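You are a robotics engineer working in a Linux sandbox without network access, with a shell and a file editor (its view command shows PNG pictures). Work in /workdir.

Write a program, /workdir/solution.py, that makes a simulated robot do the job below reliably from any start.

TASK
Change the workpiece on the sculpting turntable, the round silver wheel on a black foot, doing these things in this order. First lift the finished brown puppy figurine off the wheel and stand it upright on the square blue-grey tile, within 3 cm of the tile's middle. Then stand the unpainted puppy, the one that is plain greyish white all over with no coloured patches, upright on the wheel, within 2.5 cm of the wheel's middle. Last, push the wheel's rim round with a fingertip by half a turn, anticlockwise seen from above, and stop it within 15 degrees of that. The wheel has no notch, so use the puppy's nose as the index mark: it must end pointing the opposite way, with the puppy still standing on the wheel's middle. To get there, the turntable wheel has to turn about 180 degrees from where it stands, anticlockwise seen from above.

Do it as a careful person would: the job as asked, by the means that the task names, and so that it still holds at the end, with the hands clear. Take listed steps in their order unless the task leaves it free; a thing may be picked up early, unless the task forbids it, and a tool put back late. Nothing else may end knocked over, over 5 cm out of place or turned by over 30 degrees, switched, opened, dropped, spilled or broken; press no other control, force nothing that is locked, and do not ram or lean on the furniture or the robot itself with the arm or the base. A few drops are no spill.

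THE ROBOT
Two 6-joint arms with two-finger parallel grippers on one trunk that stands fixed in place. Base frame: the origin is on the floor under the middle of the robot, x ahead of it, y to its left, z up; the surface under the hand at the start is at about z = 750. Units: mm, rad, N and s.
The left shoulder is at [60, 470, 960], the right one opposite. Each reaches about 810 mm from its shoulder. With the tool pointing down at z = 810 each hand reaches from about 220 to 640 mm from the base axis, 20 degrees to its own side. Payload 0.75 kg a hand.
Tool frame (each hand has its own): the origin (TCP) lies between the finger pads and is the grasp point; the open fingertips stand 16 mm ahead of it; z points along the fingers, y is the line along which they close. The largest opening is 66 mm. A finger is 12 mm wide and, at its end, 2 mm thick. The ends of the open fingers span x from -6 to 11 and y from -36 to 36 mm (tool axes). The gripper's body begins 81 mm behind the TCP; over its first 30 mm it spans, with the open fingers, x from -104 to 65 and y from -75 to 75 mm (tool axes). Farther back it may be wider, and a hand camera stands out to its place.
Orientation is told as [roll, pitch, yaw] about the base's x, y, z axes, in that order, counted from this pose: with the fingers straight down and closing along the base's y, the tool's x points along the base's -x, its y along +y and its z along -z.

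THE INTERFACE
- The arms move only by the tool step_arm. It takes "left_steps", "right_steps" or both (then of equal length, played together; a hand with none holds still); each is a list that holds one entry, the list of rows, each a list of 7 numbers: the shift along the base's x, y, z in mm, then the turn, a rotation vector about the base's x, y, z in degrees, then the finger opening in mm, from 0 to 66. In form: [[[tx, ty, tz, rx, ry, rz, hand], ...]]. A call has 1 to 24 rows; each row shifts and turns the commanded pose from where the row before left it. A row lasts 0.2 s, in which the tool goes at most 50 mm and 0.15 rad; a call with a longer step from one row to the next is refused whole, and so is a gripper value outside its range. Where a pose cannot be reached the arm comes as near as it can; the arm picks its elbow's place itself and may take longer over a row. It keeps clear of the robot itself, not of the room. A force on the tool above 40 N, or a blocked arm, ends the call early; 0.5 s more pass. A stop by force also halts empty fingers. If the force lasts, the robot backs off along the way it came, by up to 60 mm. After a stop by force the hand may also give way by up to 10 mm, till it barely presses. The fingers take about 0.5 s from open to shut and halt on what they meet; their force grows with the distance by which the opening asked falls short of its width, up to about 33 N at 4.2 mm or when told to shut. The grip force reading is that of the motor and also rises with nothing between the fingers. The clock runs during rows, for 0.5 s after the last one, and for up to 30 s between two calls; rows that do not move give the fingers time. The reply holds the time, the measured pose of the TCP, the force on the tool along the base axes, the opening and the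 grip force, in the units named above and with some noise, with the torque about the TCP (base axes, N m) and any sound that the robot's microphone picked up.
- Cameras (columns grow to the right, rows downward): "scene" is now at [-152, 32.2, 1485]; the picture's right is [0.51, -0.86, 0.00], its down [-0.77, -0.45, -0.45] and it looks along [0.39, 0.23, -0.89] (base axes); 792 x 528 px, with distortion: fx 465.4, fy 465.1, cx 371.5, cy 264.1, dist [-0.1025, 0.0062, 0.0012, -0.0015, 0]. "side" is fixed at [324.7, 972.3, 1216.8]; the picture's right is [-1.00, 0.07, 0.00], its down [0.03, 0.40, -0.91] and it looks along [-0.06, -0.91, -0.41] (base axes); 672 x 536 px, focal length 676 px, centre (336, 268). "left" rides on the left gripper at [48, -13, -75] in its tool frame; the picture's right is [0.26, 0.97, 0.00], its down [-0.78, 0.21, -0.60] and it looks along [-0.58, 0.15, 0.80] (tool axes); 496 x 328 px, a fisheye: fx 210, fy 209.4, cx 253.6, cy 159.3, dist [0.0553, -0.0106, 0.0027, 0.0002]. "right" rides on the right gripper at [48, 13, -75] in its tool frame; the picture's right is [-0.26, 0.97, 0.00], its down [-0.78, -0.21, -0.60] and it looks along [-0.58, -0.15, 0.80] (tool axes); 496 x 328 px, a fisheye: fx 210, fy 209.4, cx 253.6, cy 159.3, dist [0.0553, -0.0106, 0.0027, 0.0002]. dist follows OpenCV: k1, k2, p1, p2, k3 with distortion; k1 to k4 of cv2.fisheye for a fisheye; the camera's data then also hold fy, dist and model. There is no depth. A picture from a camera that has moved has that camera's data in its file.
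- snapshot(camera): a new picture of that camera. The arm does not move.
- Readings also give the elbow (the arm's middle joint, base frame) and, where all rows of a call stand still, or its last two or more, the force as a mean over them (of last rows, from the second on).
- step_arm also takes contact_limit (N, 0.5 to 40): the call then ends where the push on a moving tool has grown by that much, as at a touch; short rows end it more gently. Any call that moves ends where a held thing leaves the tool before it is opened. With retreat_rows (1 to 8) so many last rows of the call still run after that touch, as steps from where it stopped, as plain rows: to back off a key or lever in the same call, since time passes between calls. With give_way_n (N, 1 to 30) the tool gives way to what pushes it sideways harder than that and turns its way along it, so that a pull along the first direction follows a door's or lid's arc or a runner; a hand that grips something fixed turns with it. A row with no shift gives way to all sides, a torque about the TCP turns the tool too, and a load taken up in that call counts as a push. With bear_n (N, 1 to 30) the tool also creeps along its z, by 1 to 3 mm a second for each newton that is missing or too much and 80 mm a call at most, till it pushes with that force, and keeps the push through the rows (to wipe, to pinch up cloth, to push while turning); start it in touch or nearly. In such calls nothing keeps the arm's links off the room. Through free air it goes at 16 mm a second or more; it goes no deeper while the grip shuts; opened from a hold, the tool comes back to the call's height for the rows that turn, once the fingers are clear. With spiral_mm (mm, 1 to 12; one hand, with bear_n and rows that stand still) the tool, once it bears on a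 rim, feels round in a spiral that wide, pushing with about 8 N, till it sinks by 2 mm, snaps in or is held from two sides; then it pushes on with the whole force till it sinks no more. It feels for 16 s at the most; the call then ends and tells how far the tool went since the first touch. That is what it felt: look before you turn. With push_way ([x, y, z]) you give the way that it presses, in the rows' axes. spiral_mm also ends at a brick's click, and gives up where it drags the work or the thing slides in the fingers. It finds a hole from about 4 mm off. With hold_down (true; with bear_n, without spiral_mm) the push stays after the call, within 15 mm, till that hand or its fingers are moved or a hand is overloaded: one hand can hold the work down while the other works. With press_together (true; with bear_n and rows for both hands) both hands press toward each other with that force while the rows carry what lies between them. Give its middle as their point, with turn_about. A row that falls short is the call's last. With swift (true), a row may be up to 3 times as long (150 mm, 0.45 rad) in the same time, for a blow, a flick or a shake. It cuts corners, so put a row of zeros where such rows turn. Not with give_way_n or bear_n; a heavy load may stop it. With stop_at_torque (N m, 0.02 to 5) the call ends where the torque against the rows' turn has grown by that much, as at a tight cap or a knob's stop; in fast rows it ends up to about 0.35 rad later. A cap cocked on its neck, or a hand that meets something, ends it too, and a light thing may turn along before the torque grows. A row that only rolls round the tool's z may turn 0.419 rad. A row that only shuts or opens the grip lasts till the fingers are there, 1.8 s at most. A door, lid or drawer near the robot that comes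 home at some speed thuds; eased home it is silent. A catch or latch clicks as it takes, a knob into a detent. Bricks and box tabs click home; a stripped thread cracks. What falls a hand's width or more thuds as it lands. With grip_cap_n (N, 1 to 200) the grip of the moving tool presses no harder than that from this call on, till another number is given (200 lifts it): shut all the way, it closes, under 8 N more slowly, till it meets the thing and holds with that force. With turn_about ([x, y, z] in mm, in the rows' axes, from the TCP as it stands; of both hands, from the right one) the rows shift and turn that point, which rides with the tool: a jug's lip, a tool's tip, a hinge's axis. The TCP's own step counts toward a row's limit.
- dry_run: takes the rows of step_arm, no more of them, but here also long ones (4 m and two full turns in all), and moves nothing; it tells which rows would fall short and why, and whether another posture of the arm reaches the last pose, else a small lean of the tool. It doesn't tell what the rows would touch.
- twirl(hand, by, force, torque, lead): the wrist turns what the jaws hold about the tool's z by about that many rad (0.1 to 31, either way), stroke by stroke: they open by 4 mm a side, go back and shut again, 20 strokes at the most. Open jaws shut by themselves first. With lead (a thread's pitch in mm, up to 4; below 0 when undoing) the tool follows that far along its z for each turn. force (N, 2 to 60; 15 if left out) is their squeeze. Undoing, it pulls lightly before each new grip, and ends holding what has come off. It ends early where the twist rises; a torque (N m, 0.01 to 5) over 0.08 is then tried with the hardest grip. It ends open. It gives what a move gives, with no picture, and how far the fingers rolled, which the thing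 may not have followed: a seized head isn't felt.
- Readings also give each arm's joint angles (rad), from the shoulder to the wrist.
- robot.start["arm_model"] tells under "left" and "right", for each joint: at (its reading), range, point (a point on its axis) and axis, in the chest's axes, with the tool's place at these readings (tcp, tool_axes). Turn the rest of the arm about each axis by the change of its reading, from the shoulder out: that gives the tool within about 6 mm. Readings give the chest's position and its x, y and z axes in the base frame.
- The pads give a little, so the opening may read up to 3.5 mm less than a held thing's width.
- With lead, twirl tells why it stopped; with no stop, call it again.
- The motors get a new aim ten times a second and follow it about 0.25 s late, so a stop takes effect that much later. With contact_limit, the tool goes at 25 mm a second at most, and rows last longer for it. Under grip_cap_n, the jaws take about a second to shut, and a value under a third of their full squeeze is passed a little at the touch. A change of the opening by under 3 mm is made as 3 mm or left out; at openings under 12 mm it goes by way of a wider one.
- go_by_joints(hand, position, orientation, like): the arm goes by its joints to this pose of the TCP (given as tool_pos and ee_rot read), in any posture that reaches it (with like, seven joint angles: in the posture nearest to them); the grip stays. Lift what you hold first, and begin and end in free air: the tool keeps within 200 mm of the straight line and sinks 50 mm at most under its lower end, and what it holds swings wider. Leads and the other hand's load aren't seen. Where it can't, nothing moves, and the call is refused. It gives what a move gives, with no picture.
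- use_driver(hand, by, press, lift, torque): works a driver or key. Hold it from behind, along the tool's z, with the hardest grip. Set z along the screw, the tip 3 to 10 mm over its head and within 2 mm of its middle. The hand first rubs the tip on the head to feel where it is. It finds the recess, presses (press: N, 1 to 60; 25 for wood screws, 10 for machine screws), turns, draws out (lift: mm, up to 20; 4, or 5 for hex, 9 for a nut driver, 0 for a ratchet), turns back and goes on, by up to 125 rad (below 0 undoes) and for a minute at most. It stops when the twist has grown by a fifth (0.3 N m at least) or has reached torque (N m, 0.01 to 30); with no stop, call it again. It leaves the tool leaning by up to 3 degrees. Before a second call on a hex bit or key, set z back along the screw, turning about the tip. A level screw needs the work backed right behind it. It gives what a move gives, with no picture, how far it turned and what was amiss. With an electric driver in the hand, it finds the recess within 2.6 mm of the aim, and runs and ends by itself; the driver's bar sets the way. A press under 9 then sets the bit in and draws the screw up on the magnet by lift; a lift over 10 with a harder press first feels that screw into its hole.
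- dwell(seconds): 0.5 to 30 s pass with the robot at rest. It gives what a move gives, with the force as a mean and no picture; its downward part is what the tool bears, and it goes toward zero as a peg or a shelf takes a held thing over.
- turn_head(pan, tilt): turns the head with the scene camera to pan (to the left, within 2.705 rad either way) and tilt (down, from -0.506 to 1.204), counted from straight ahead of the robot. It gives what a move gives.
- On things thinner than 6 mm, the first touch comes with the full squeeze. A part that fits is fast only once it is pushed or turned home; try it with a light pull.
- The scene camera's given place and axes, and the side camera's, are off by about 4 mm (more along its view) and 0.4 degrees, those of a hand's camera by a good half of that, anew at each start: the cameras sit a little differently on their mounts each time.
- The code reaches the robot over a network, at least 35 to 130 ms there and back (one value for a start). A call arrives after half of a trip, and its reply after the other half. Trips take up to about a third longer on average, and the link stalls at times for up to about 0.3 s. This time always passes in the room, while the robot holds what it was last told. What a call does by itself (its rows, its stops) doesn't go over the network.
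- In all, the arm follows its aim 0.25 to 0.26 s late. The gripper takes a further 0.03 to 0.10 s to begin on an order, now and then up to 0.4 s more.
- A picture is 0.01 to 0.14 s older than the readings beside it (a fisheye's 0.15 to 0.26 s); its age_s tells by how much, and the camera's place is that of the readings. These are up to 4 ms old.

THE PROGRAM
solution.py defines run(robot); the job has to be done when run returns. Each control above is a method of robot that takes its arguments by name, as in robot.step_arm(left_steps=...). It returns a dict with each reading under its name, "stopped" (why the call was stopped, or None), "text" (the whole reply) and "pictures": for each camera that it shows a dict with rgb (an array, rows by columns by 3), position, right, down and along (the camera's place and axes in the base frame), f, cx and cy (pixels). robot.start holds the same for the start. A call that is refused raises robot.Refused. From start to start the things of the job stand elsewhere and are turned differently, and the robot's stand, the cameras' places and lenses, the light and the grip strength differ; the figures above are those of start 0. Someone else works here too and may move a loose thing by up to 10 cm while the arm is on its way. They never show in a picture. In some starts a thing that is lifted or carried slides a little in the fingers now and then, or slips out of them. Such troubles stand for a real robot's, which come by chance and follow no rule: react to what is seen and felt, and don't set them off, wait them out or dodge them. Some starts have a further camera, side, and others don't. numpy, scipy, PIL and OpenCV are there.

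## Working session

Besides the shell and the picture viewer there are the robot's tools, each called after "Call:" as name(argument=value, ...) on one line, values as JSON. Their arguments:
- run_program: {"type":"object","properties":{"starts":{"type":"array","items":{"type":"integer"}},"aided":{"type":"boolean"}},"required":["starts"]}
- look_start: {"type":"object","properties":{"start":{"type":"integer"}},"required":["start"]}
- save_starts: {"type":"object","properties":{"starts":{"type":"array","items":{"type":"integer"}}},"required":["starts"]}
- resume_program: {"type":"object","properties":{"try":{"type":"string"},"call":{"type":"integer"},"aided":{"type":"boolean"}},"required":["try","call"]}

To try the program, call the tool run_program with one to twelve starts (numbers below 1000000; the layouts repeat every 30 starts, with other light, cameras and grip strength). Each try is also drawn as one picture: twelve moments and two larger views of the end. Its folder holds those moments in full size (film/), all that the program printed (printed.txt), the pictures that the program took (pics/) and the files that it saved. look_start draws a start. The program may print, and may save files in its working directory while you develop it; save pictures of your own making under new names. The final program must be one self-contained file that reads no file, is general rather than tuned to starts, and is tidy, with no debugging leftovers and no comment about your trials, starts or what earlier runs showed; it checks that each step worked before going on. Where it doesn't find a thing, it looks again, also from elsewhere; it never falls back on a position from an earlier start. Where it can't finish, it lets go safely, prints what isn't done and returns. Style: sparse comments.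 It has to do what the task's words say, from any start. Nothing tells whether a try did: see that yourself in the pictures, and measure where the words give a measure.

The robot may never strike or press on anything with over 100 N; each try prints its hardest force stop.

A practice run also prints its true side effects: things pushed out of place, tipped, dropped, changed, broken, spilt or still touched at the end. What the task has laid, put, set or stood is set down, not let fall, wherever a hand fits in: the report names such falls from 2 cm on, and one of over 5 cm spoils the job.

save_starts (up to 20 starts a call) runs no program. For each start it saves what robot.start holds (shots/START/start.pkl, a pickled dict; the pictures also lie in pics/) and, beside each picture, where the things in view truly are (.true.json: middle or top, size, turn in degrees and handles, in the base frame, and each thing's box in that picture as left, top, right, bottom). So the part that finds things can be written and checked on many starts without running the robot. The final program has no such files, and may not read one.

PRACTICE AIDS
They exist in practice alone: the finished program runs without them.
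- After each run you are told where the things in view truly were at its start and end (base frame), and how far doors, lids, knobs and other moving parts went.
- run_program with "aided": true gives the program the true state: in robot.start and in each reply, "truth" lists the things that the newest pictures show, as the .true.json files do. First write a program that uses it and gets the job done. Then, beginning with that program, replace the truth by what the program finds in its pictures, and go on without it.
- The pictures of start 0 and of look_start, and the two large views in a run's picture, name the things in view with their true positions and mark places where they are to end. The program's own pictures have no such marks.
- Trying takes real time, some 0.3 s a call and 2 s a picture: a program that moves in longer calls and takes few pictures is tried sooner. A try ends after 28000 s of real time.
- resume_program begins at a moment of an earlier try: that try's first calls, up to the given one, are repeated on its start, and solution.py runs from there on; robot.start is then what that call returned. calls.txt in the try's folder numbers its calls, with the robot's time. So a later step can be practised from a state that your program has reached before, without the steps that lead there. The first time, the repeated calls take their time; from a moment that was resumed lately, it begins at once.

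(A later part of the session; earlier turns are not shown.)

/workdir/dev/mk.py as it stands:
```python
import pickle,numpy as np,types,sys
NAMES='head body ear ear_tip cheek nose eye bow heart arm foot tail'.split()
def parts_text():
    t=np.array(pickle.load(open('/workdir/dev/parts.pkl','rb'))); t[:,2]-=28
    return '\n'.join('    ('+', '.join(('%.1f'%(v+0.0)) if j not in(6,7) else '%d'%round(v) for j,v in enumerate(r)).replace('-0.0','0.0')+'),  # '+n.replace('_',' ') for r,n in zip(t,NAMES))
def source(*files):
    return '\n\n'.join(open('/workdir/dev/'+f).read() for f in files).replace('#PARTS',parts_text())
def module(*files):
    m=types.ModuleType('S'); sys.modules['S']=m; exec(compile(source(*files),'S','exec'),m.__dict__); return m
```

```bash
cd /workdir/dev; sed -n 1,300p see.py
```

```text
"""Swap the puppy figurine on the sculpting turntable and push the wheel round by half a turn."""
from contextlib import suppress
from copy import copy
from dataclasses import dataclass
from itertools import chain, product

import cv2
import numpy as np
from scipy.optimize import least_squares
from scipy.spatial.transform import Rotation

# Lengths are in mm and angles in degrees, in the base frame; joint angles are in rad.
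TABLE_Z = 750.0
TILE_Z, TILE_HALF = TABLE_Z + 6, 60.0
WHEEL_Z, WHEEL_R, GROOVES = TABLE_Z + 41, 75.0, (20.0, 35.0, 50.0)
STAND_X, STAND_Z = 190.0, 836.0  # front edge and top of the robot's own stand
WORK_MIDDLE, WORK_HALF, PUPPY_HALF = np.array([420.0, 0.0]), (260.0, 560.0), (220.0, 470.0)
UP = np.array([0.0, 0.0, 1.0])

# The figurine as ellipsoids (x: nose, y: ears, z: up, from a point 28 mm above its foot):
# middle, half axes, roll, yaw, log shade of the brown one. Parts off the middle come in pairs.
PUPPY_PARTS = [
#PARTS
]
PUPPY_FOOT, PUPPY_BACK, PUPPY_RADIUS = 28.0, 15.0, 32.0
HEAD, WAIST = np.array(PUPPY_PARTS[0][:3]), np.array([0.0, 0.0, -14.0])
BROWN, WHITE, WHEEL = "brown puppy", "unpainted puppy", "wheel"
USUAL_LIGHT = {BROWN: np.float32([-0.8, 0.7, 0.1, 0.1, 0.35, -0.5, 0, 0, -0.3, 0, 0, -0.6]),
               WHITE: np.float32([-0.35, 0, 0.1, 0.1, 0.25, -0.6, 0, 0, -0.4, 0, 0, -0.6])}
SURE, LIKELY, FAINT = {BROWN: 0.75, WHITE: 0.6}, {BROWN: 0.6, WHITE: 0.45}, {BROWN: 0.45, WHITE: 0.3}

# The arm. Points of the hand are in the tool frame, the corners of a finger from its inner face.
DOWN = np.diag([-1.0, 1.0, -1.0])
JOINTS = [0, 1, 3, 4, 5, 6]
LIKELY_OFFSETS = np.radians([1.2, 1.2, 1.2, 3, 3, 3])
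WRIST, REACH = 200.0, 578.0
SHOULDER_PLAY = 0.05  # how far friction lets the aim reverse before the shoulder follows
OPEN, AJAR, EMPTY, GRIP_N = 66.0, 54.0, 12.0, 18.0
FINGER = np.array([(-23.2, 5.5, -50), (0.2, -1, 14), (9.6, -0.4, 15.3), (20.6, 29.3, -45)])
PAD, FINGERTIP = np.array([3.0, 0.0, -1.0]), np.array([9.0, 0.0, 16.0])
BETWEEN_FINGERS = np.array([(x, y, z) for x in (-32, 32) for y in (-22, 22) for z in (-22, 55)])
HAND_BODY = np.array([(x, y, z) for x in (-104, -60, -20, 20, 65) for y in (-75, -37, 0, 37, 75) for z in (-81, -111)]
                     + [(x, y, -WRIST) for x in (-70, 70) for y in (-70, 70)])

CLUTTER_Z, CLEAR_Z, CARRY_Z, HOVER = TABLE_Z + 130, WHEEL_Z + 105, WHEEL_Z + 68, 65.0
BARE_DEPTH = 50.0  # farther than this beyond the wheel's middle, tools stand on the table
LEANS, ASLANT = (-52.0, 66.0), 20.0  # how far a hand should lean at most, and a puppy that is to rock upright
SWEEP = [np.array([x, y, TABLE_Z + 20]) for x in (265, 430) for y in (80, 240, 400, -80, -240, -400)]
WHEEL_VIEWS = [(0, 20, 110), (-45, 25, 70), (-85, 25, 70), (0, 10, 70), (85, 25, 70), (45, 25, 70), (0, 35, 70)]
HALF_TURN, LONGEST_STROKE, RIM_PATH_R = 180.0, 70.0, WHEEL_R - 8


def turn(axis, degrees):
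    return Rotation.from_euler(axis, degrees, degrees=True).as_matrix()


def rotation(vector):
    return cv2.Rodrigues(np.radians(np.asarray(vector, float)))[0]


def rotation_vector(matrix):
    return Rotation.from_matrix(matrix).as_rotvec(degrees=True)


def wrap(degrees):
    return (degrees + 180) % 360 - 180


def bearing(v):
    return float(np.degrees(np.arctan2(v[1], v[0])))


def direction(degrees):
    a = np.radians(degrees)
    return np.stack([np.cos(a), np.sin(a), np.zeros_like(a)], -1)


def unit(v):
    return v / np.linalg.norm(v, axis=-1, keepdims=True)


def apart(a, b):
    return float(np.hypot(a[0] - b[0], a[1] - b[1]))


def blur(image, sigma):
    return cv2.GaussianBlur(image, (0, 0), sigma)


def disc(radius):
    n = 2 * int(round(radius)) + 1
    return cv2.getStructuringElement(cv2.MORPH_ELLIPSE, (n, n))


def correlate(image, kernel):
    return cv2.filter2D(image, -1, np.float32(kernel), borderType=cv2.BORDER_CONSTANT)


def peak(score):
    return np.unravel_index(np.argmax(score), score.shape)


def best(fits):
    return max(fits, key=lambda fit: fit[0], default=(0.0, None))


@dataclass
class Pose:
    origin: np.ndarray
    axes: np.ndarray

    def __matmul__(self, other):
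        return Pose(self.at(other.origin), self.axes @ other.axes)

    def at(self, points):
        return self.origin + points @ self.axes.T

    def inverse(self):
        return Pose(-self.origin @ self.axes, self.axes.T)

    def to(self, other):
        """The step (shift and rotation vector) that leads to the other pose."""
        return np.r_[other.origin - self.origin, rotation_vector(other.axes @ self.axes.T)]

    def moved(self, step):
        return Pose(self.origin + step[:3], rotation(step[3:]) @ self.axes)

    def shifted(self, shift):
        return Pose(self.origin + shift, self.axes)

    def backed(self, distance):
        return self.shifted(-distance * self.axes[:, 2])

    @property
    def heading(self):
        return bearing(self.axes[:, 0])

    @property
    def upright(self):
        return self.axes[2, 2] > 0.98

    @property
    def lean(self):
        """How far a hand's fingers lean from straight down, about the line along which they close."""
        return bearing(-self.axes[2, [2, 0]])


def pose_of(origin, axes):
    return Pose(np.array(origin, float), Rotation.from_matrix(np.transpose(axes)).as_matrix())


def camera_pose(data):
    return pose_of(data["position"], [data["right"], data["down"], data["along"]])


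class Picture:
    """A picture with its camera; `clear` marks the pixels that the robot's black parts do not hide."""

    def __init__(self, data, camera=None):
        self.rgb = np.float32(data["rgb"])
        self.log = np.log(self.rgb[..., 1] + 25)
        camera = camera or camera_pose(data)
        self.position, self.axes = camera.origin, camera.axes
        self.focal = np.array([data["f"], data.get("fy", data["f"])])
        self.centre = np.array([data["cx"], data["cy"]])
        self.lens = np.array(data.get("dist", np.zeros(5)), float)
        self.fisheye = data.get("model") == "fisheye"
        self.clear = 1 - np.float32(self._black_parts())
        self.tint = tint(blur(self.rgb, 1))
        self.grey = np.clip(np.percentile(self.tint[self.clear > 0, 0], 80), -0.35, 0)

    def _black_parts(self):
        bright = blur(self.rgb, 1).max(-1)
        dark = np.uint8(bright < 0.3 * np.percentile(bright, 90))
        _, labels, stats, _ = cv2.connectedComponentsWithStats(cv2.morphologyEx(dark, cv2.MORPH_OPEN, disc(2)))
        large = stats[:, cv2.CC_STAT_AREA] > 1500
        large[0] = False
        return cv2.dilate(np.uint8(large[labels]), disc(3))

    def project(self, points):
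        q, k = (points - self.position) @ self.axes, self.lens
        if self.fisheye:
            r = np.hypot(q[..., 0], q[..., 1]) + 1e-9
            t = np.arctan2(r, q[..., 2])
            flat = q[..., :2] * (t * np.polyval([*k[3::-1], 1], t * t) / r)[..., None]
        else:
            x, y = np.moveaxis(np.clip(q[..., :2] / np.maximum(q[..., 2:], 1), -1.4, 1.4), -1, 0)
            r2 = x * x + y * y
            g = 1 + r2 * (k[0] + r2 * (k[1] + r2 * k[4]))
            flat = np.stack([x * g + 2 * k[2] * x * y + k[3] * (r2 + 2 * x * x),
                             y * g + 2 * k[3] * x * y + k[2] * (r2 + 2 * y * y)], -1)
        return flat * self.focal + self.centre

    def sample(self, image, points):
        """The image's values at a grid of points in space, and which of them are in plain view."""
        uv = np.float32(self.project(points))
        values = cv2.remap(image, uv, None, cv2.INTER_CUBIC, borderMode=cv2.BORDER_REPLICATE)
        seen = cv2.remap(self.clear, uv, None, cv2.INTER_LINEAR) > 0.99
        if self.position[2] > STAND_Z:
            share = (STAND_Z - points[..., 2]) / (self.position[2] - points[..., 2])
            seen &= points[..., 0] + share * (self.position[0] - points[..., 0]) > STAND_X
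        return values, np.float32(seen)

    def masked(self, points, clear=0):
        """The picture with the outline of these points marked as hidden, or as clear."""
        hull = cv2.convexHull(np.int32(np.round(self.project(points.reshape(-1, 3)))))
        other = copy(self)
        other.clear = cv2.polylines(cv2.fillConvexPoly(self.clear.copy(), hull, clear), [hull], True, clear, 5)
        return other

    def mm_per_pixel(self, point):
        return np.linalg.norm(point - self.position) / self.focal[0]


def level_grid(middle, z, half, step):
    x, y = (np.arange(-(h // step), h // step + 1) * step for h in np.broadcast_to(half, 2))
    x, y = np.meshgrid(middle[0] + x, middle[1] + y, indexing="ij")
    return np.dstack([x, y, np.full_like(x, z, float)])


def tint(rgb):
    """Log blue and log green against red."""
    return np.log((rgb[..., [2, 1]] + 4).clip(1) / (rgb[..., :1] + 4).clip(1))


def finger_outlines(opening):
    """Points along the edges of the two fingers, in the tool frame."""
    corners = FINGER + [0, opening / 2, 0]
    edges = np.linspace(corners[:-1], corners[1:], 13, axis=1)
    return np.array([edges, edges * [1, -1, 1]])


def fit_mount(data, mount, opening):
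    """The hand camera's pose in the tool frame, shifted until the fingers' edges lie where it shows them."""
    picture = Picture(data, mount)
    bright = picture.rgb.max(-1)
    image = blur(np.minimum(bright / np.percentile(bright, 90), 0.6), 0.8)
    edges = finger_outlines(opening)[:, :, 3:-2]
    across = 0.7 * unit(np.cross(np.gradient(edges, axis=2), edges - mount.origin))
    across[1] *= -1
    shift = np.zeros(3)
    for step in (1.0, 0.25):
        shifts = shift + step * (np.indices((17, 17, 17)).reshape(3, -1).T - 8)
        sides = (picture.project((edges + side * across).reshape(-1, 3) - shifts[:, None]) for side in (1, -1))
        outer, inner = (cv2.remap(image, np.float32(uv), None, cv2.INTER_LINEAR) for uv in sides)
        shift = shifts[np.argmax((outer - inner).sum(1))]
    return mount.shifted(shift)


def find_tile(picture, near=None):
    """The middle of a square of the tile's size that is bluer than the white of the table, or None."""
    step = 2.0
    grid = level_grid(WORK_MIDDLE, TILE_Z, WORK_HALF, step) if near is None else level_grid(near, TILE_Z, 220, step)
    rgb, seen = picture.sample(picture.rgb, grid)
    blue, green = np.moveaxis(tint(blur(rgb, 1.2)), -1, 0)
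    grey = (np.abs(blue) < 0.45) & (np.abs(green - blue / 2) < 0.1) & (rgb.max(-1) < 235)
    pull = 0 if near is None else 0.3 * np.linalg.norm(grid[..., :2] - near[:2], axis=-1)
    offsets = level_grid((0, 0), 0, 104, step)
    outside = [np.abs(offsets @ turn("z", angle)).max(-1) - TILE_HALF for angle in range(0, 90, 3)]
    kernels = [np.where(out < 0, 1.0, np.where(out < 12, -1.0, 0.0)) for out in outside]
    fits = []
    for margin in (0.03, 0.07, 0.11, 0.16):
        votes = np.where(grey & (blue > picture.grey + margin), seen, -seen)
        scores = [correlate(votes, kernel) - pull for kernel in kernels]
        score, kernel = max(zip(scores, kernels), key=lambda fit: fit[0].max())
        at = peak(score)
        shares = [[correlate(m, part / part.sum())[at] for m in (votes, seen)] for part in (kernel > 0, kernel < 0)]
        (inside, inside_seen), (border, border_seen) = shares
        square = inside > 0.35 * inside_seen and border < -0.85 * border_seen
        if square and min(inside_seen, border_seen) > 0.25:
            fits.append((score[at], grid[at]))
    return best(fits)[1]


def find_wheel(picture, refuted=()):
    """The middle of a bright grey disc of the wheel's size, from the edge of its rim, or None."""
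    step = 1.5
    grid = level_grid(WORK_MIDDLE, WHEEL_Z, WORK_HALF, step)
    rgb, seen = picture.sample(picture.rgb, grid)
    gx, gy = np.gradient(blur(picture.sample(picture.log, grid)[0], 0.9))
    gx, gy = seen * [gx, gy] / np.sqrt(gx * gx + gy * gy + 0.012 ** 2)
    x, y, _ = np.moveaxis(level_grid((0, 0), 0, 84, step), -1, 0)
    ring = np.exp(-0.5 * ((np.hypot(x, y) - WHEEL_R) / 1.5) ** 2)
    ring, angle, face = ring / ring.sum(), np.arctan2(y, x), np.hypot(x, y) < WHEEL_R
    edge = correlate(gx * gx - gy * gy, ring * np.cos(2 * angle)) + correlate(2 * gx * gy, ring * np.sin(2 * angle))
    darker_outside = -correlate(gx, ring * np.cos(angle)) - correlate(gy, ring * np.sin(angle))
    score = edge + 0.3 * darker_outside
    blue, green = np.moveaxis(tint(blur(rgb, 1.5)), -1, 0)
    silver = (np.abs(blue - picture.grey) < 0.3) & (np.abs(green - blue / 2) < 0.08)
    silver &= rgb[..., 1] > 0.65 * np.percentile(picture.rgb[..., 1], 90)
    score *= correlate(silver * seen, face) / (correlate(seen, face) + 1)
    for place in refuted:
        score[np.linalg.norm(grid - place, axis=-1) < 20] = 0
    at = peak(score)
    return grid[at] if score[at] > 0.25 else None


def fit_wheel(picture, near):
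    """The pose of the wheel's top as a hand camera sees it, from the grooves in it, or None."""
    fine = blur(picture.log, 0.7)
```

```bash
cd /workdir/dev; sed -n 300,520p see.py; cat dbg.py; cat build.py; cat sm.py; cat tr.py
```

```text
    fine = blur(picture.log, 0.7)
    lines = np.clip(cv2.morphologyEx(fine, cv2.MORPH_BLACKHAT, disc(2)), 0, 0.08)
    lines -= blur(lines, 3)
    radius = np.linalg.norm(level_grid((0, 0), 0, 56, 1.0), axis=-1)
    rings = sum(np.exp(-0.5 * (radius - r) ** 2) for r in GROOVES)
    fits = []
    for z in WHEEL_Z + np.arange(-15, 16, 5):
        grid = level_grid(near, z, 95, 1.0)
        score = correlate(np.multiply(*picture.sample(lines, grid)), rings)
        fits.append((score.max(), grid[peak(score)]))

    spokes = np.tile(direction(np.arange(0, 360, 4.0)), (len(GROOVES), 1))
    radii = np.repeat(GROOVES, 90)
    pose = np.r_[best(fits)[1], 0, 0]
    for width in (3.0, 2.0, 1.5):
        across = np.linspace(-width, width, 25)
        points = pose[:3] + (spokes[:, None] * (radii[:, None] + across)[..., None]) @ rotation([*pose[3:], 0]).T
        values, seen = picture.sample(lines, points)
        values = cv2.blur(values, (1, 3))
        darkest = values.argmax(1)
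        used = (seen.min(1) > 0) & (values.max(1) > 0.006) & (darkest > 0) & (darkest < 24)
        if used.sum() < 40:
            return None
        rays, wanted = points[np.arange(len(darkest)), darkest][used] - picture.position, radii[used]
        weights = np.sqrt(np.minimum(values.max(1)[used] / 0.03, 1))

        def misses(q):
            normal = rotation([*q[3:], 0])[:, 2]
            hits = picture.position + rays * ((q[:3] - picture.position) @ normal / (rays @ normal))[:, None]
            off = (np.linalg.norm(hits - q[:3], axis=1) - wanted) * weights
            return np.r_[off, (q[2] - WHEEL_Z) / 20, q[3:] / 8]

        fit = least_squares(misses, pose, loss="soft_l1", f_scale=0.3)
        pose = fit.x
    agreeing = (np.abs(fit.fun[:-3] / weights) < 0.5).sum()
    return Pose(pose[:3], rotation([*pose[3:], 0])) if agreeing > max(50, 0.6 * used.sum()) else None


class Figurine:
    """Ray-casts the puppy into terms whose weighted sum gives its look in any soft light."""

    def __init__(self, parts):
        rows = [(p, side) for p in parts for side in ((1, -1) if p[1] else (1,))]
        self.centres = np.float32([(p[0], side * p[1], p[2]) for p, side in rows])
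        self.shades = np.float32([p[8] for p, _ in rows])
        axes = np.array([turn("xz", [side * p[6], side * p[7]]) for p, side in rows])
        sizes = np.array([p[3:6] for p, _ in rows])[:, None]
        forms = np.float32((axes / sizes ** 2) @ axes.transpose(0, 2, 1))
        self.square = forms.reshape(-1, 9).T
        self.slope = forms.transpose(1, 0, 2).reshape(3, -1)
        self.linear = np.einsum("kij,kj->ki", forms, self.centres)
        self.constant = (self.linear * self.centres).sum(1)
        ring = direction(np.arange(0, 360, 20))
        ball = np.vstack([ring * np.cos(a) + UP * np.sin(a) for a in np.linspace(-1.5, 1.5, 11)])
        self.skin = (self.centres[:, None] + ball @ (axes * sizes).transpose(0, 2, 1)).reshape(-1, 3)

    def _product(self, a, b):
        return (a[:, :, None] * b[:, None]).reshape(-1, 9) @ self.square

    def _level(self, points):
        return self._product(points, points) - 2 * points @ self.linear.T + self.constant

    def cast(self, eye, rays, pose):
        """The rays that hit, and there: 1, shade, normal, occlusion, direction of the occlusion."""
        axes = np.float32(pose.axes)
        eye, rays = np.float32(pose.inverse().at(eye)), rays @ axes
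        points = eye - rays * (rays @ eye)[:, None]
        hit = np.flatnonzero((points ** 2).sum(1) < PUPPY_RADIUS ** 2)
        rays, points = rays[hit], points[hit]
        a, b = self._product(rays, rays), self._product(rays, points) - rays @ self.linear.T
        root = b * b - a * (self._level(points) - 1)
        depths = np.where(root > 0, (-b - np.sqrt(np.abs(root))) / a, np.float32(1e4))
        points = points + rays * depths.min(1)[:, None]
        keep = (depths.min(1) < 1e3) & (points[:, 2] > -PUPPY_FOOT - 2)
        hit, points, part = hit[keep], points[keep], depths.argmin(1)[keep]
        own = np.arange(len(hit)), part
        away = (points @ self.slope).reshape(len(hit), len(self.shades), 3) - self.linear
        away /= np.sqrt(np.einsum("nki,nki->nk", away, away))[..., None]
        normals = away[own]
        close = 1 / np.sqrt(np.maximum(self._level(points), 1))
        cover = np.clip((close - np.einsum("nki,ni->nk", away, normals)) / (1 + close), 0, 1)
        cover *= np.sqrt(cover) * close * close
        cover[own] = 0
        bent = -np.einsum("nk,nki->ni", cover, away)
        return hit, np.column_stack([np.ones(len(hit), np.float32), self.shades[part], normals @ axes.T,
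                                     cover.sum(1), bent @ axes.T])


FIGURINE = Figurine(PUPPY_PARTS)
STANDING = [turn("z", yaw) for yaw in range(0, 360, 20)]
LYING = [turn("zyz", [roll, tilt, yaw]) for yaw in range(0, 360, 20)
         for roll, tilt in ((0, 94), (120, 86), (155, 87), (180, 89), (205, 87), (240, 86))]


def depth(axes):
    """How far the standing or lying figurine reaches below its origin."""
    return PUPPY_BACK + (PUPPY_FOOT - PUPPY_BACK) * max(axes[2, 2], 0)


class View:
    """A square cut-out of a picture, seen straight toward a point, for matching a puppy."""

    def __init__(self, picture, puppy, middle, half=38.0, finest=0.7):
        self.eye, self.puppy = picture.position, puppy
        self.softness = 0.8 * picture.mm_per_pixel(middle)
        self.step = max(finest, 0.8 * self.softness)
        along = unit(middle - self.eye)
        down = unit(np.cross(along, picture.axes[:, 0]))
        self.across = np.array([down, np.cross(down, along)])
        self.offsets = level_grid((0, 0), 0, half, self.step)[..., :2]
        self.points = middle + self.offsets @ self.across
        self.rays = np.float32(unit(self.points - self.eye).reshape(-1, 3))
        image, self.seen = picture.sample(picture.log, self.points)
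        self.detail = self.band(image, self.seen, 0)[..., 0]

    def band(self, layers, seen, softness=1):
        """Keeps the detail between the camera's blur and 4 mm."""
        seen = np.atleast_3d(seen)
        layers = np.atleast_3d(blur(layers, np.hypot(0.8, softness * self.softness / self.step)))
        mean, share = (np.atleast_3d(blur(a, 4 / self.step)) for a in (layers * seen, seen))
        return (layers - mean / (share + 1e-3)) * seen

    def terms(self, pose):
        """Nine terms for the figurine, two for the slope of the background and one for the shadow."""
        out = np.zeros((len(self.rays), 12), np.float32)
        out[:, 9:11] = self.offsets.reshape(-1, 2) / 30
        floor = pose.origin[2] - depth(pose.axes)
        ground = self.rays * (np.float32(floor - self.eye[2]) / np.minimum(self.rays[:, 2:], -0.05))
        for centre in pose.at(FIGURINE.centres[:2]):
            v = np.float32(centre - self.eye) - ground
            d2 = np.einsum("ni,ni->n", v, v) + 1
            out[:, 11] += 170 * v[:, 2] / (d2 * np.sqrt(d2))
        hit, values = FIGURINE.cast(self.eye, self.rays, pose)
        out[hit] = 0
        out[hit, :9] = values
        out[:, 1] *= self.puppy == BROWN
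        return out.reshape(*self.seen.shape, 12)

    def explain(self, pose):
        """Fits the light near the figurine: weights, their terms, what is left and where it counts."""
        terms = self.terms(pose)
        zone = cv2.dilate(np.uint8(terms[..., 0]), disc(4 / self.step)) * self.seen > 0
        a, y = self.band(terms, self.seen)[zone], self.detail[zone]
        light = np.float32(np.linalg.solve(a.T @ a + 0.3 * np.eye(12), a.T @ y + 0.3 * USUAL_LIGHT[self.puppy]))
        return light, a, y - a @ light, zone

    def match(self, pose):
        """The share of the detail there that the figurine explains."""
        _, _, rest, zone = self.explain(pose)
        if zone.sum() * self.step ** 2 < 700:
            return 0.0
        return float(1 - (rest ** 2).mean() / ((self.detail[zone] ** 2).mean() + 1e-6))


def resting(pose, eye, level):
    """The pose slid along the line of sight until the figurine rests on that level."""
    ray = pose.origin - eye
    return Pose(eye + ray * (level + depth(pose.axes) - eye[2]) / ray[2], pose.axes)


def fit_puppy(picture, puppy, pose, level=None, rounds=8):
    """Moves the model, freely or resting on a level, until it explains the picture best; gives match and pose."""
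    for _ in range(rounds):
        view = View(picture, puppy, pose.origin)
        shifts = view.across if level else [*view.across, 3 * unit(pose.origin - view.eye)]
        spins = np.eye(3) if not level else [UP] if pose.upright else [UP, pose.axes[:, 2]]
        motions = view.step * np.array([[*s, 0, 0, 0] for s in shifts] + [[0, 0, 0, *3.5 * s] for s in spins])
        light, terms, rest, zone = view.explain(pose)
        slopes = np.dstack([(view.terms(pose.moved(m)) - view.terms(pose.moved(-m))) @ light / 2 for m in motions])
        a = np.hstack([view.band(slopes, view.seen)[zone], terms])
        amounts = np.linalg.solve(a.T @ a + 0.01 * np.eye(a.shape[1]), a.T @ rest)[:len(motions)]
        pose = pose.moved(np.clip(amounts, -3, 3) @ motions)
        pose = resting(pose, view.eye, level) if level else pose
        if np.abs(amounts).max() < 0.1:
            break
    return View(picture, puppy, pose.origin).match(pose), pose


def spot_puppy(picture, puppy, near, reach, attitudes):
    """Places within reach of a point where colour and shading are like the puppy's, best first."""
    middle = near + UP * depth(attitudes[0])
    spacing = 0.35 * np.linalg.norm(middle - picture.position)
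    spots = []
    for cell in level_grid(middle, middle[2], np.add(reach, 0.49 * spacing), spacing).reshape(-1, 3):
        wide, close = (View(picture, puppy, cell, half, 1.6) for half in (34 + 0.7 * spacing, 34))
        rays = wide.points - wide.eye
        places = wide.eye + rays * (middle[2] - wide.eye[2]) / np.minimum(rays[..., 2:], -1)
        tints = picture.sample(picture.tint, wide.points)[0]
        colour, colour_squared = (blur(t, 6 / wide.step) for t in (tints, tints ** 2))
        brown = colour[..., 0] < picture.grey - 0.33
        patchy = np.sqrt((colour_squared - colour ** 2).sum(-1).clip(0)) * (puppy == WHITE)
        inside = (np.abs(places - cell)[..., :2] < 0.55 * spacing) & (np.abs(places - middle)[..., :2] < reach)
        allowed = inside.all(-1) & (blur(wide.seen, 12 / wide.step) > 0.75) & (brown == (puppy == BROWN))
        if not allowed.any():
            continue
        window = np.clip((34 - np.linalg.norm(close.offsets, axis=-1)) / 6, 0, 1)
        energy = correlate(wide.detail ** 2, window)
        for axes in attitudes:
            model = close.band(close.terms(Pose(cell, axes)) @ USUAL_LIGHT[puppy], np.ones_like(close.seen))[..., 0]
            score = 2 * correlate(wide.detail, model * window) / (energy + (model ** 2 * window).sum())
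            score = (score - patchy) * allowed
            at = peak(score)
            spots.append((score[at], Pose(places[at], axes)))
    return sorted(spots, key=lambda spot: -spot[0])


def match_puppy(picture, puppy, near, reach, attitudes):
    """The best match and pose of a puppy that rests on the level of a point, within reach of it."""
    tried, fits = [], []
    for score, pose in spot_puppy(picture, puppy, near, reach, attitudes):
        steps = [other.to(pose) for other in tried]
        if score > 0.15 and all(np.linalg.norm(s[:3]) > 20 or np.linalg.norm(s[3:]) > 35 for s in steps):
            tried.append(pose)
            match, pose = fit_puppy(picture, puppy, pose, near[2], rounds=4)
            fits.append((match + 0.5 * score, pose))
        if len(tried) == 8:
            break
    return fit_puppy(picture, puppy, best(fits)[1], near[2]) if fits else (0.0, None)
import pickle, traceback, time
np.set_printoptions(precision=1, suppress=True, linewidth=250)
Pose.tilt = property(lambda p: float(np.degrees(np.arccos(np.clip(p.axes[2, 2], -1, 1)))))
LOG, TRUTH, OUT, NOTES, PICS = [], {}, [], [], []
class Spy:
    def __init__(s, robot):
        s.r = robot; s.start = robot.start; s.Refused = robot.Refused; s.note(robot.start)
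    def note(s, r):
        for t in r.get('truth', []):
            if 'centre' in t: TRUTH[t['name']] = t
            if 'now' in t and 'wheel' in t['name']: TRUTH['spin'] = t['now']
    def __getattr__(s, name):
        def call(**k):
            r = getattr(s.r, name)(**k); s.note(r); LOG.append((name, '', k, r))
            if r.get('stopped'): say('   STOP', r['stopped'])
            return r
        return call
_print = print
def say(*a): OUT.append(' '.join(['[%d]' % len(LOG), *map(str, a)]))
def print(*a): say('>>>', *a); NOTES.append('[%d] ' % len(LOG) + ' '.join(map(str, a)))
def tp(puppy): return TRUTH.get(puppy + ' figurine')
def cmp(puppy, pose):
    t = tp(puppy)
    if pose is None: return 'None, true %s' % (t and (t['centre'], t['yaw'], t['tilt']),)
    if t is None: return '%s h %.0f tilt %.0f' % (pose.origin, pose.heading, pose.tilt)
    return 'true %s tilt %s err %s dh %.1f mytilt %.1f' % (t['centre'], t['tilt'], pose.at(np.array([0, 0, -2.4])) - t['centre'], wrap(pose.heading - t['yaw'] + 90), pose.tilt)
def spy(cls, name, after):
    f = getattr(cls, name) if cls else globals()[name]
    def g(*a, **k):
        try: r = f(*a, **k)
        except Exception as e:
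            say('  !', name, type(e).__name__, e); raise
        after(r, *a, **k); return r
    setattr(cls, name, g) if cls else globals().__setitem__(name, g)
LAST = {'m': []}
def ms():
    m = LAST['m']; LAST['m'] = []
    return 'm %.2f' % m[0] + ('..%.2f(%d)' % (max(m), len(m)) if len(m) > 1 else '') if m else ''
spy(None, 'fit_puppy', lambda r, *a, **k: LAST['m'].append(r[0]))
def werr(j): 
    t = TRUTH.get('turntable wheel'); u = TRUTH.get('grey work tile')
    return 'wheel err %s tile err %s spin %s turned %.1f' % (t and j.wheel - t['centre'] - [0, 0, 5], u and j.tile - u['centre'] - [0, 0, 3], TRUTH.get('spin'), j.turned) if t else 'wheel %s tile %s turned %.1f' % (j.wheel, j.tile, j.turned)
spy(Job, 'survey', lambda r, j: say('survey', ms(), 'cpu %.0f' % time.process_time(), werr(j), *['\n      %s %s' % (q[0], cmp(q, j.puppies[q])) for q in j.puppies]))
spy(Arm, 'fit_offsets', lambda r, a, s, w: LAST.update(cal=(a.side, len(s), np.degrees(r[0]), a.mount.origin, 'miss', round(r[2], 1))))
spy(Arm, 'picture', lambda r, a: PICS.append((len(LOG), a.side, (a.pose.origin, a.pose.axes), (a.mount.origin, a.mount.axes), a.opening)))
spy(Job, 'take_up', lambda r, j, a: 'cal' in LAST and say('cal', *LAST.pop('cal'), werr(j)))
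spy(Job, 'track', lambda r, j, pic, p, e, reach: (ms(), say('track', reach, p[0], 'm %.2f' % r[0], cmp(p, r[1]))))
spy(Job, 'examine', lambda r, j, p, place, reach: say('examine', p[0], place, reach, r, cmp(p, j.puppies[p])))
spy(Job, 'hold', lambda r, j, a, p, pic, h: say('hold', p[0], ms(), 'open', a.opening, 'chg', h.to(r), 'head', r.at(FIGURINE.centres[0]), cmp(p, a.pose @ r)))
spy(Job, 'sight_goal', lambda r, j, pic, p: say('goal', r, werr(j)))
def hs(h): return '%s yaw %d lean %d' % (h.origin, wrap(bearing(h.axes[:, 1]) - 90), round(h.lean))
spy(Job, 'plan', lambda r, j, p: say('plan', r[0].side, hs(r[1]), round(r[2])))
spy(Job, 'carry', lambda r, j, a, p, h: say('over', hs(setting(r[1], r[0]))))
spy(Job, 'new_places', lambda r, j: say('new', r.tolist()))
spy(Job, 'pick', lambda r, j, p: say('picked', 'head', r[1].at(FIGURINE.centres[0]), 'open', r[0].opening, cmp(p, j.puppies[p]), 'spin', TRUTH.get('spin')))
spy(Job, 'set_down', lambda r, j, a, p, *k: say('set', cmp(p, j.puppies[p]), 'spin', TRUTH.get('spin')))
spy(Job, 'stroke', lambda r, j, a, angle, *k: say('stroke %.1f' % angle, 'spin', TRUTH.get('spin'), 'F', LOG[-3][3].get(a.side + '_contact_force')))
_td = Arm.touch_down
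def td(s, target):
    n = len(LOG)
    try: return _td(s, target)
    finally:
        z = np.array([l[3][s.side + '_tool_pos'][2] for l in LOG[n:]]); z += s.pose.origin[2] - target.origin[2] - z[-1]
        say('touch', s.pose.to(target)[:2], 'z', z, 'Fz', np.array([l[3][s.side + '_contact_force'][2] for l in LOG[n:]])[-5:], 'spin', TRUTH.get('spin'))
Arm.touch_down = td
_run = run
def run(robot):
    try: _run(Spy(robot))
    except Exception: print(traceback.format_exc())
    say('cpu %.0f' % time.process_time())
    open('debug.txt', 'w').write('\n'.join(OUT) + '\n'); _print(*NOTES[-6:], sep='\n')
    pickle.dump((robot.start, LOG), open('log.pkl', 'wb')); pickle.dump(PICS, open('pics.pkl', 'wb'))
import mk,sys
open('/workdir/solution.py','w').write(mk.source('see.py','act.py',*sys.argv[1:]))
import sys,glob,re,lg,numpy as np,ev
for f in sorted(glob.glob(f'/workdir/runs/{int(sys.argv[1]):03d}_*')):
    s=int(f.split('start')[1]); t=open(f+'/debug.txt').read()
    g=lambda pat:[float(x) for x in re.findall(pat,t)]
    mn=lambda v:'%.2f'%min(v) if v else '-'
    print(s,'miss',g(r'miss ([\d.]+)'),'refit b',mn([x for x in g(r'track \d+ b m ([\d.]+)') if x>.35]),'u',mn([x for x in g(r'track \d+ u m ([\d.]+)') if x>.3]),'hold b',mn(g(r'hold b m ([\d.]+)')),'u',mn(g(r'hold u m ([\d.]+)')),
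      'touch',[float(z.split()[-1]) for z in re.findall(r' z \[([^\]]*)\]',t)],'strokes',re.findall(r'stroke ([-\d.]+) spin ([-\d.]+)',t),t.strip().split('\n')[-1])
    for e in ev.events(sys.argv[1],s): print('    ',e[:150])
    for l in t.split('\n'):
        if '>>>' in l and 'Done' not in l: print('    ',l[:150])
import sys,lg,numpy as np
np.set_printoptions(precision=1,suppress=True,linewidth=220)
st,L=lg.load(sys.argv[1],sys.argv[2]); side=sys.argv[5]
for i in range(int(sys.argv[3]),int(sys.argv[4])):
    n,_,k,r=L[i]
    T={t['name']:t for t in r.get('truth',[]) if 'centre' in t}
    sp=[t['now'] for t in r.get('truth',[]) if 'now' in t]
    if side+'_tool_pos' not in r: print(i+1,n,T.get(sys.argv[6]+' puppy figurine',{}).get('centre')); continue
    rows=k.get(side+'_steps'); s=np.sum(rows[0],0)[:6] if rows else None
    u=T.get(sys.argv[6]+' puppy figurine',{})
    print(i+1,n[:5],s,rows[0][-1][6] if rows else '',r[side+'_tool_pos'],np.degrees(r[side+'_ee_rot']),r[side+'_opening'],'F',r[side+'_contact_force'],'|',u.get('centre'),u.get('yaw'),u.get('tilt'),sp, T.get('turntable wheel',{}).get('centre'))
```

```bash
cd /workdir/dev; cat ../runs/023_start72/debug.txt | cut -c1-230
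```

```text
[4] survey m 0.88..0.88(29) cpu 5 wheel err [0.5 3.  0. ] tile err [ 1. -1.  0.] spin 0.0 turned 0.0 
      b true [368.0, 0.0, 817.0] tilt 0 err [ 1.8  1.3 -0.4] dh 0.1 mytilt 0.0 
      u true [359.0, -256.0, 776.0] tilt 0 err [ 3.3  0.2 -0.4] dh 1.8 mytilt 0.0
[4] plan left [369.3  -1.8 827.4] yaw -89 lean 10 54
[24] cal left 7 [-0.9 -0.7  0.4  3.1 -0.3 -1.2] [ 48.  -13.3 -74.4] miss 1.0 wheel err [ 0.9 -2.9  0. ] tile err [ 1. -1.  0.] spin 0.0 turned 0.0
[28] track 25 b m 0.92 true [368.0, 0.0, 817.0] tilt 0 err [ 0.5 -3.1 -0.4] dh -0.4 mytilt 0.0
[28] plan left [368.   -6.2 827.4] yaw -90 lean 10 54
[31] track 8 b m 0.89 true [368.0, 0.0, 817.0] tilt 0 err [ 0.5 -3.1 -0.4] dh -0.4 mytilt 0.0
[34] track 8 b m 0.89 true [368.0, 0.0, 817.0] tilt 0 err [ 0.7 -3.7 -0.4] dh -0.1 mytilt 0.0
[35] picked head [ 2.1  1.  -2.6] open 24.5 true [367.0, 0.0, 817.0] tilt 3 err [ 1.7 -3.7 -0.4] dh 3.9 mytilt 0.0 spin -1.7
[38] hold b m 0.94 open 24.5 chg [-0.7 -0.4 -0.8  4.3  0.   3.5] head [ 1.4  1.2 -3.5] true [369.0, -5.0, 861.0] tilt 3 err [ 1.1 -4.2 -0.6] dh -0.6 mytilt 3.1
[42] hold b m 0.91 open 24.5 chg [ 0.6 -0.  -0.9 -0.6 -0.7  0.1] head [ 2.1  1.1 -4.4] true [309.0, 301.0, 855.0] tilt 1 err [-0.4 -0.5 -0.9] dh -0.0 mytilt 1.3
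[42] goal True wheel err [ 0.9 -2.9  0. ] tile err [-1.  1.  0.] spin -3.8 turned 0.0
[42] over [308.8 300.9 788.9] yaw 4 lean 10
[44] hold b m 0.88 open 24.5 chg [ 0.  -0.   0.1  0.6  0.6  0. ] head [ 2.   1.1 -4.3] true [308.0, 302.0, 804.0] tilt 1 err [-0.4 -1.4 -0.4] dh -0.7 mytilt 0.3
[54] touch [-0.1 -3. ] z [12.4 10.9  8.8  6.8  4.5  1.8  0.4 -0.7 -0.7 -0.8] Fz [ 5.4  7.2  9.1 13.7 16.6] spin -3.8
[59] set true [307.0, 307.0, 782.0] tilt 0 err [-1.  -5.  -0.4] dh -1.0 mytilt 0.0 spin -3.8
[63] survey m 0.82..0.82(20) cpu 11 wheel err [0.5 3.  0. ] tile err [ 1. -1.  0.] spin -3.8 turned 0.0 
      b true [307.0, 307.0, 782.0] tilt 0 err [-1.  -0.1 -0.4] dh 1.1 mytilt 0.0 
      u true [359.0, -256.0, 776.0] tilt 0 err [ 3.3  0.2 -0.4] dh 1.6 mytilt 0.0
[63] plan right [ 364.4 -253.5  786.4] yaw 57 lean 10 54
[84] cal right 7 [-0.4 -0.5  0.2  2.   0.   1.3] [ 48.5  10.4 -73.1] miss 1.0 wheel err [-0.8  3.1  0. ] tile err [ 1. -1.  0.] spin -3.8 turned 0.0
[88] track 25 u m 0.72 true [359.0, -256.0, 776.0] tilt 0 err [-0.7  1.7 -0.4] dh 1.1 mytilt 0.0
[88] plan right [ 360.3 -252.   786.2] yaw 57 lean 5 54
[91] track 8 u m 0.61 true [359.0, -256.0, 776.0] tilt 0 err [-0.8  2.2 -0.4] dh 1.7 mytilt 0.0
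[95] track 8 u m 0.66 true [359.0, -256.0, 776.0] tilt 0 err [-0.7  2.2 -0.4] dh -0.3 mytilt 0.0
[97] picked head [ 3.3 -0.7 -1.6] open 24.8 true [358.0, -255.0, 776.0] tilt 0 err [ 0.3  1.2 -0.4] dh -0.3 mytilt 0.0 spin -3.8
[100] hold u m 0.72 open 24.8 chg [-0.9  0.3 -0.5  1.8  1.1  1.7] head [ 2.2 -0.2 -2.2] true [365.0, -250.0, 856.0] tilt 3 err [-1.4  2.  -0. ] dh -2.6 mytilt 2.8
[103] hold u m 0.78 open 24.8 chg [-0.2  0.1  0.8  0.4  0.  -0.2] head [ 2.  -0.  -1.4] true [370.0, 0.0, 850.0] tilt 2 err [-1.2  2.  -0.8] dh -1.9 mytilt 0.5
[103] goal True wheel err [-0.8  2.8 -0.1] tile err [ 1. -1.  0.] spin -3.8 turned 0.0
[103] over [371.    4.1 826.6] yaw 47 lean 6
[105] hold u m 0.78 open 24.8 chg [ 0.   0.   0.  -0.5  0.2 -0.4] head [ 2.  -0.1 -1.4] true [371.0, 3.0, 840.0] tilt 2 err [-1.6  2.1 -0.3] dh -1.5 mytilt 0.4
[114] touch [0.6 1.7] z [14.2 11.7  8.8  7.9  2.5  2.3  2.1  0.1  0.1] Fz [-0.2  2.1  5.   5.9  3.6] spin -6.1
[119] set true [369.0, -1.0, 817.0] tilt 0 err [ 0.2  3.8 -0.5] dh -2.0 mytilt 0.0 spin -11.4
[123] survey m 0.81..0.81(20) cpu 17 wheel err [0.5 3.  0. ] tile err [ 1. -1.  0.] spin -11.4 turned 0.0 
      b true [307.0, 307.0, 782.0] tilt 0 err [-1.1 -0.1 -0.4] dh 1.1 mytilt 0.0 
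      u true [369.0, -1.0, 817.0] tilt 0 err [ 1.9  1.8 -0.4] dh 0.1 mytilt 0.0
[126] goal True wheel err [ 1.1 -3.  -0.2] tile err [ 1. -1.  0.] spin -11.4 turned 0.0
[126] track 25 u m 0.70 true [369.0, -1.0, 817.0] tilt 0 err [ 1.3 -2.4 -0.6] dh -0.5 mytilt 0.0
[139] touch [-0.3  2.1] z [11.1 10.   9.1  7.6  4.7  3.9  3.5  3.4  3.4] Fz [3.2 5.8 7.7 9.4 9.7] spin -12.6
[142] stroke 60.2 spin 49.0 F [4.1, -3.6, 13.9]
[146] goal True wheel err [ 1.8 -2.8  0.3] tile err [ 1. -1.  0.] spin 49.0 turned 59.6
[146] track 25 u m 0.68 true [370.0, -1.0, 817.0] tilt 0 err [ 1.4 -2.6 -0.1] dh -1.5 mytilt 0.0
[158] touch [-0.7  0.7] z [12.7 11.3  7.8  5.4  3.1  2.7  2.7  2.8] Fz [ 4.6  4.1  5.9  7.9 10.3] spin 48.3
[161] stroke 60.3 spin 107.3 F [4.2, -4.7, 12.5]
[164] goal True wheel err [ 1.3 -3.4  0.3] tile err [ 1. -1.  0.] spin 107.3 turned 119.7
[164] track 25 u m 0.60 true [371.0, 0.0, 817.0] tilt 0 err [ 1.5 -4.  -0.1] dh -0.4 mytilt 0.0
[175] touch [-2.1  0.6] z [11.7  9.6  7.4  4.5  3.5  2.8  2.8  2.8] Fz [4.2 4.3 7.  8.2 9.2] spin 106.5
[178] stroke 61.5 spin 168.7 F [4.8, -5.1, 11.4]
[182] goal True wheel err [ 1.2 -3.  -0. ] tile err [ 1. -1.  0.] spin 168.7 turned 180.0
[182] track 25 u m 0.69 true [371.0, 0.0, 817.0] tilt 0 err [ 0.5 -2.7 -0.4] dh -0.7 mytilt 0.0
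[185] survey m 0.81..0.81(20) cpu 22 wheel err [0.5 1.5 0. ] tile err [ 1. -1.  0.] spin 168.7 turned 180.6 
      b true [307.0, 307.0, 782.0] tilt 0 err [-1.  -0.1 -0.4] dh 1.4 mytilt 0.0 
      u true [371.0, 0.0, 817.0] tilt 0 err [ 1.   1.3 -0.4] dh 0.7 mytilt 0.0
[185] >>> Done.
[185] cpu 22
```

```bash
cd /workdir/dev; for r in 021 023; do for d in ../runs/${r}_*; do echo -n "$(basename $d): "; grep -E "picked|touch|set |stroke" $d/debug.txt | sed -E 's/^\[[0-9]+\] ([a-z]+).*spin ([-0-9.]+).*/\1:\2/' | tr '\n' ' '; echo; done; done
```

```text
021_start103: picked:-0.2 touch:-0.3 set:-0.3 picked:-0.3 touch:-1.1 set:-0.8 touch:-1.9 stroke:60.2 touch:59.7 stroke:120.0 touch:119.3 stroke:177.7 
021_start129: picked:0.0 touch:0.0 set:0.0 picked:0.0 touch:-1.4 set:-1.5 touch:-2.2 stroke:58.2 touch:57.9 stroke:119.4 touch:119.5 stroke:179.2 
021_start138: picked:0.8 touch:0.9 set:0.9 picked:0.9 touch:0.9 set:0.9 touch:0.2 stroke:60.3 touch:59.9 stroke:121.1 touch:120.4 stroke:181.1 
021_start34: picked:-0.3 touch:-0.3 set:-0.3 picked:-0.3 touch:-0.3 set:-0.4 picked:-0.5 touch:-0.5 set:-0.6 touch:-1.1 stroke:57.8 touch:57.0 stroke:119.6 touch:118.2 stroke:178.3 
021_start44: picked:4.9 touch:5.3 set:5.3 picked:5.3 touch:5.3 set:5.3 touch:5.0 stroke:62.8 touch:62.0 stroke:122.0 touch:121.4 stroke:184.6 
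021_start45: picked:1.2 touch:3.2 set:3.2 picked:3.2 touch:2.8 set:3.1 touch:1.7 stroke:62.8 touch:62.3 stroke:124.4 touch:123.2 stroke:183.0 
021_start46: picked:-1.0 touch:-1.0 set:-1.0 picked:-1.0 touch:-1.4 set:-1.1 touch:-1.6 stroke:58.8 touch:58.1 stroke:119.9 touch:119.3 stroke:181.5 
021_start47: picked:-0.1 touch:-0.1 set:-0.1 picked:-0.1 touch:-0.1 set:-0.2 touch:-1.1 stroke:60.0 touch:60.0 stroke:119.2 touch:119.0 stroke:179.5 
021_start61: picked:0.3 touch:0.3 set:0.3 picked:0.3 touch:2.4 set:2.6 touch:1.5 stroke:63.3 touch:62.6 stroke:123.7 touch:123.6 stroke:184.3 
021_start65: picked:-0.1 touch:-0.0 set:-0.0 picked:-0.0 touch:-0.0 set:-0.0 touch:-0.6 stroke:59.8 touch:59.1 stroke:118.5 touch:117.7 stroke:177.8 
021_start69: picked:0.2 touch:0.2 set:0.2 picked:0.2 touch:-0.0 set:0.1 touch:-0.7 stroke:59.7 touch:59.0 stroke:120.5 touch:120.3 stroke:180.1 
021_start78: picked:-2.4 touch:-2.4 set:-2.4 picked:-2.4 touch:0.5 set:0.6 picked:3.5 touch:2.1 set:2.0 touch:1.6 stroke:61.3 touch:60.9 stroke:120.2 touch:119.9 stroke:179.5 
023_start68: picked:-0.0 touch:-0.0 set:-0.0 picked:-0.0 touch:0.0 set:-0.2 touch:-0.7 stroke:58.8 touch:58.1 stroke:119.5 touch:118.8 stroke:180.8 
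023_start70: picked:-0.1 touch:-0.1 set:-0.1 picked:-0.1 touch:-1.5 set:-1.6 touch:-2.0 stroke:57.3 touch:57.0 stroke:117.5 touch:117.4 stroke:179.6 
023_start71: picked:1.4 touch:1.4 set:1.4 picked:1.4 touch:3.1 set:2.9 touch:2.0 stroke:62.0 touch:61.9 stroke:116.3 touch:115.9 stroke:180.1 
023_start72: picked:-1.7 touch:-3.8 set:-3.8 picked:-3.8 touch:-6.1 set:-11.4 touch:-12.6 stroke:49.0 touch:48.3 stroke:107.3 touch:106.5 stroke:168.7 
023_start73: picked:0.3 touch:0.3 set:0.3 picked:0.3 touch:0.3 set:1.4 touch:0.6 stroke:64.4 touch:63.9 stroke:123.7 touch:122.6 stroke:183.1 
023_start74: picked:0.5 touch:0.4 set:0.4 picked:0.4 touch:0.6 set:0.5 touch:-0.2 stroke:59.4 touch:59.8 stroke:122.5 touch:122.2 stroke:183.0 
023_start75: picked:-0.4 touch:0.6 set:0.6 picked:0.6 touch:1.1 set:0.7 touch:0.3 stroke:61.3 touch:60.3 stroke:121.7 touch:120.6 stroke:177.8 
023_start76: picked:0.0 touch:1.9 set:1.9 picked:1.9 touch:1.6 set:1.2 touch:0.5 stroke:59.4 touch:58.8 stroke:120.4 touch:119.6 stroke:178.6 
023_start77: picked:-1.9 touch:-1.9 set:-1.9 picked:-1.9 touch:-0.9 set:-0.5 touch:-1.4 stroke:57.4 touch:55.7 stroke:119.8 touch:119.2 stroke:179.6 
023_start79: picked:-4.0 touch:-1.2 set:-1.2 picked:-1.2 touch:-1.3 set:-1.3 touch:-2.1 stroke:58.9 touch:58.5 stroke:119.9 touch:119.8 stroke:179.1 
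023_start90: picked:-0.2 touch:-0.0 set:-0.0 picked:-0.0 touch:0.4 set:0.1 touch:-0.3 stroke:60.1 touch:59.2 stroke:119.4 touch:117.8 stroke:177.5 
023_start91: picked:-0.1 touch:-0.1 set:-0.1 picked:-0.1 touch:0.3 set:0.6 picked:0.8 touch:1.5 set:1.4 touch:0.7 stroke:60.6 touch:60.3 stroke:119.1 touch:118.4 stroke:181.6 
```

```bash
cd /workdir/dev; cp see.py see_v5.py; cp act.py act_v5.py; python build.py; python -m py_compile ../solution.py && wc ../solution.py; grep -nE "pickle|open\(|truth|traceback" ../solution.py; sed -n 18,48p ../solution.py; tail -5 ../solution.py; awk 'length>120' ../solution.py | wc -l
```

```text
 1173  6841 56685 ../solution.py
UP = np.array([0.0, 0.0, 1.0])

# The figurine as ellipsoids (x: nose, y: ears, z: up, from a point 28 mm above its foot):
# middle, half axes, roll, yaw, log shade of the brown one. Parts off the middle come in pairs.
PUPPY_PARTS = [
    (-0.5, 0.0, 8.9, 15.1, 17.0, 14.8, 0, 0, 0.0),  # head
    (0.2, 0.0, -18.8, 10.7, 11.9, 15.4, 0, 0, 0.0),  # body
    (-0.9, 16.8, 10.0, 7.3, 4.8, 9.2, 27, 3, 0.0),  # ear
    (4.0, 19.7, 5.9, 4.3, 3.1, 3.4, 0, 0, 0.3),  # ear tip
    (10.1, 9.7, 7.6, 3.3, 4.4, 4.4, 0, 35, 0.4),  # cheek
    (14.2, 0.0, 12.3, 2.8, 3.2, 3.5, 0, 0, -0.9),  # nose
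    (10.8, 5.7, 15.3, 1.4, 1.2, 2.1, 0, 0, -1.0),  # eye
    (-5.6, 4.6, 25.5, 2.7, 4.1, 3.1, 10, 0, -1.0),  # bow
    (7.6, 0.0, -12.9, 6.3, 6.7, 7.2, 0, 0, -0.6),  # heart
    (9.9, 8.8, -14.1, 4.9, 4.0, 7.6, -14, 0, 0.0),  # arm
    (6.1, 10.0, -23.7, 7.2, 6.2, 7.9, 0, -5, 0.0),  # foot
    (-10.9, 0.0, -25.2, 3.8, 4.3, 3.3, 0, 0, 0.0),  # tail
]
PUPPY_FOOT, PUPPY_BACK, PUPPY_RADIUS = 28.0, 15.0, 32.0
HEAD, WAIST = np.array(PUPPY_PARTS[0][:3]), np.array([0.0, 0.0, -14.0])
BROWN, WHITE, WHEEL = "brown puppy", "unpainted puppy", "wheel"
USUAL_LIGHT = {BROWN: np.float32([-0.8, 0.7, 0.1, 0.1, 0.35, -0.5, 0, 0, -0.3, 0, 0, -0.6]),
               WHITE: np.float32([-0.35, 0, 0.1, 0.1, 0.25, -0.6, 0, 0, -0.4, 0, 0, -0.6])}
SURE, LIKELY, FAINT = {BROWN: 0.75, WHITE: 0.6}, {BROWN: 0.6, WHITE: 0.45}, {BROWN: 0.45, WHITE: 0.3}

# The arm. Points of the hand are in the tool frame, the corners of a finger from its inner face.
DOWN = np.diag([-1.0, 1.0, -1.0])
JOINTS = [0, 1, 3, 4, 5, 6]
LIKELY_OFFSETS = np.radians([1.2, 1.2, 1.2, 3, 3, 3])
WRIST, REACH = 200.0, 578.0
SHOULDER_PLAY = 0.05  # how far friction lets the aim reverse before the shoulder follows
            print(f"Stopped, as {reason}. Not done: {'; '.join(name for name, _ in self.to_do())}.")


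def run(robot):
    Job(robot).run()
0
```

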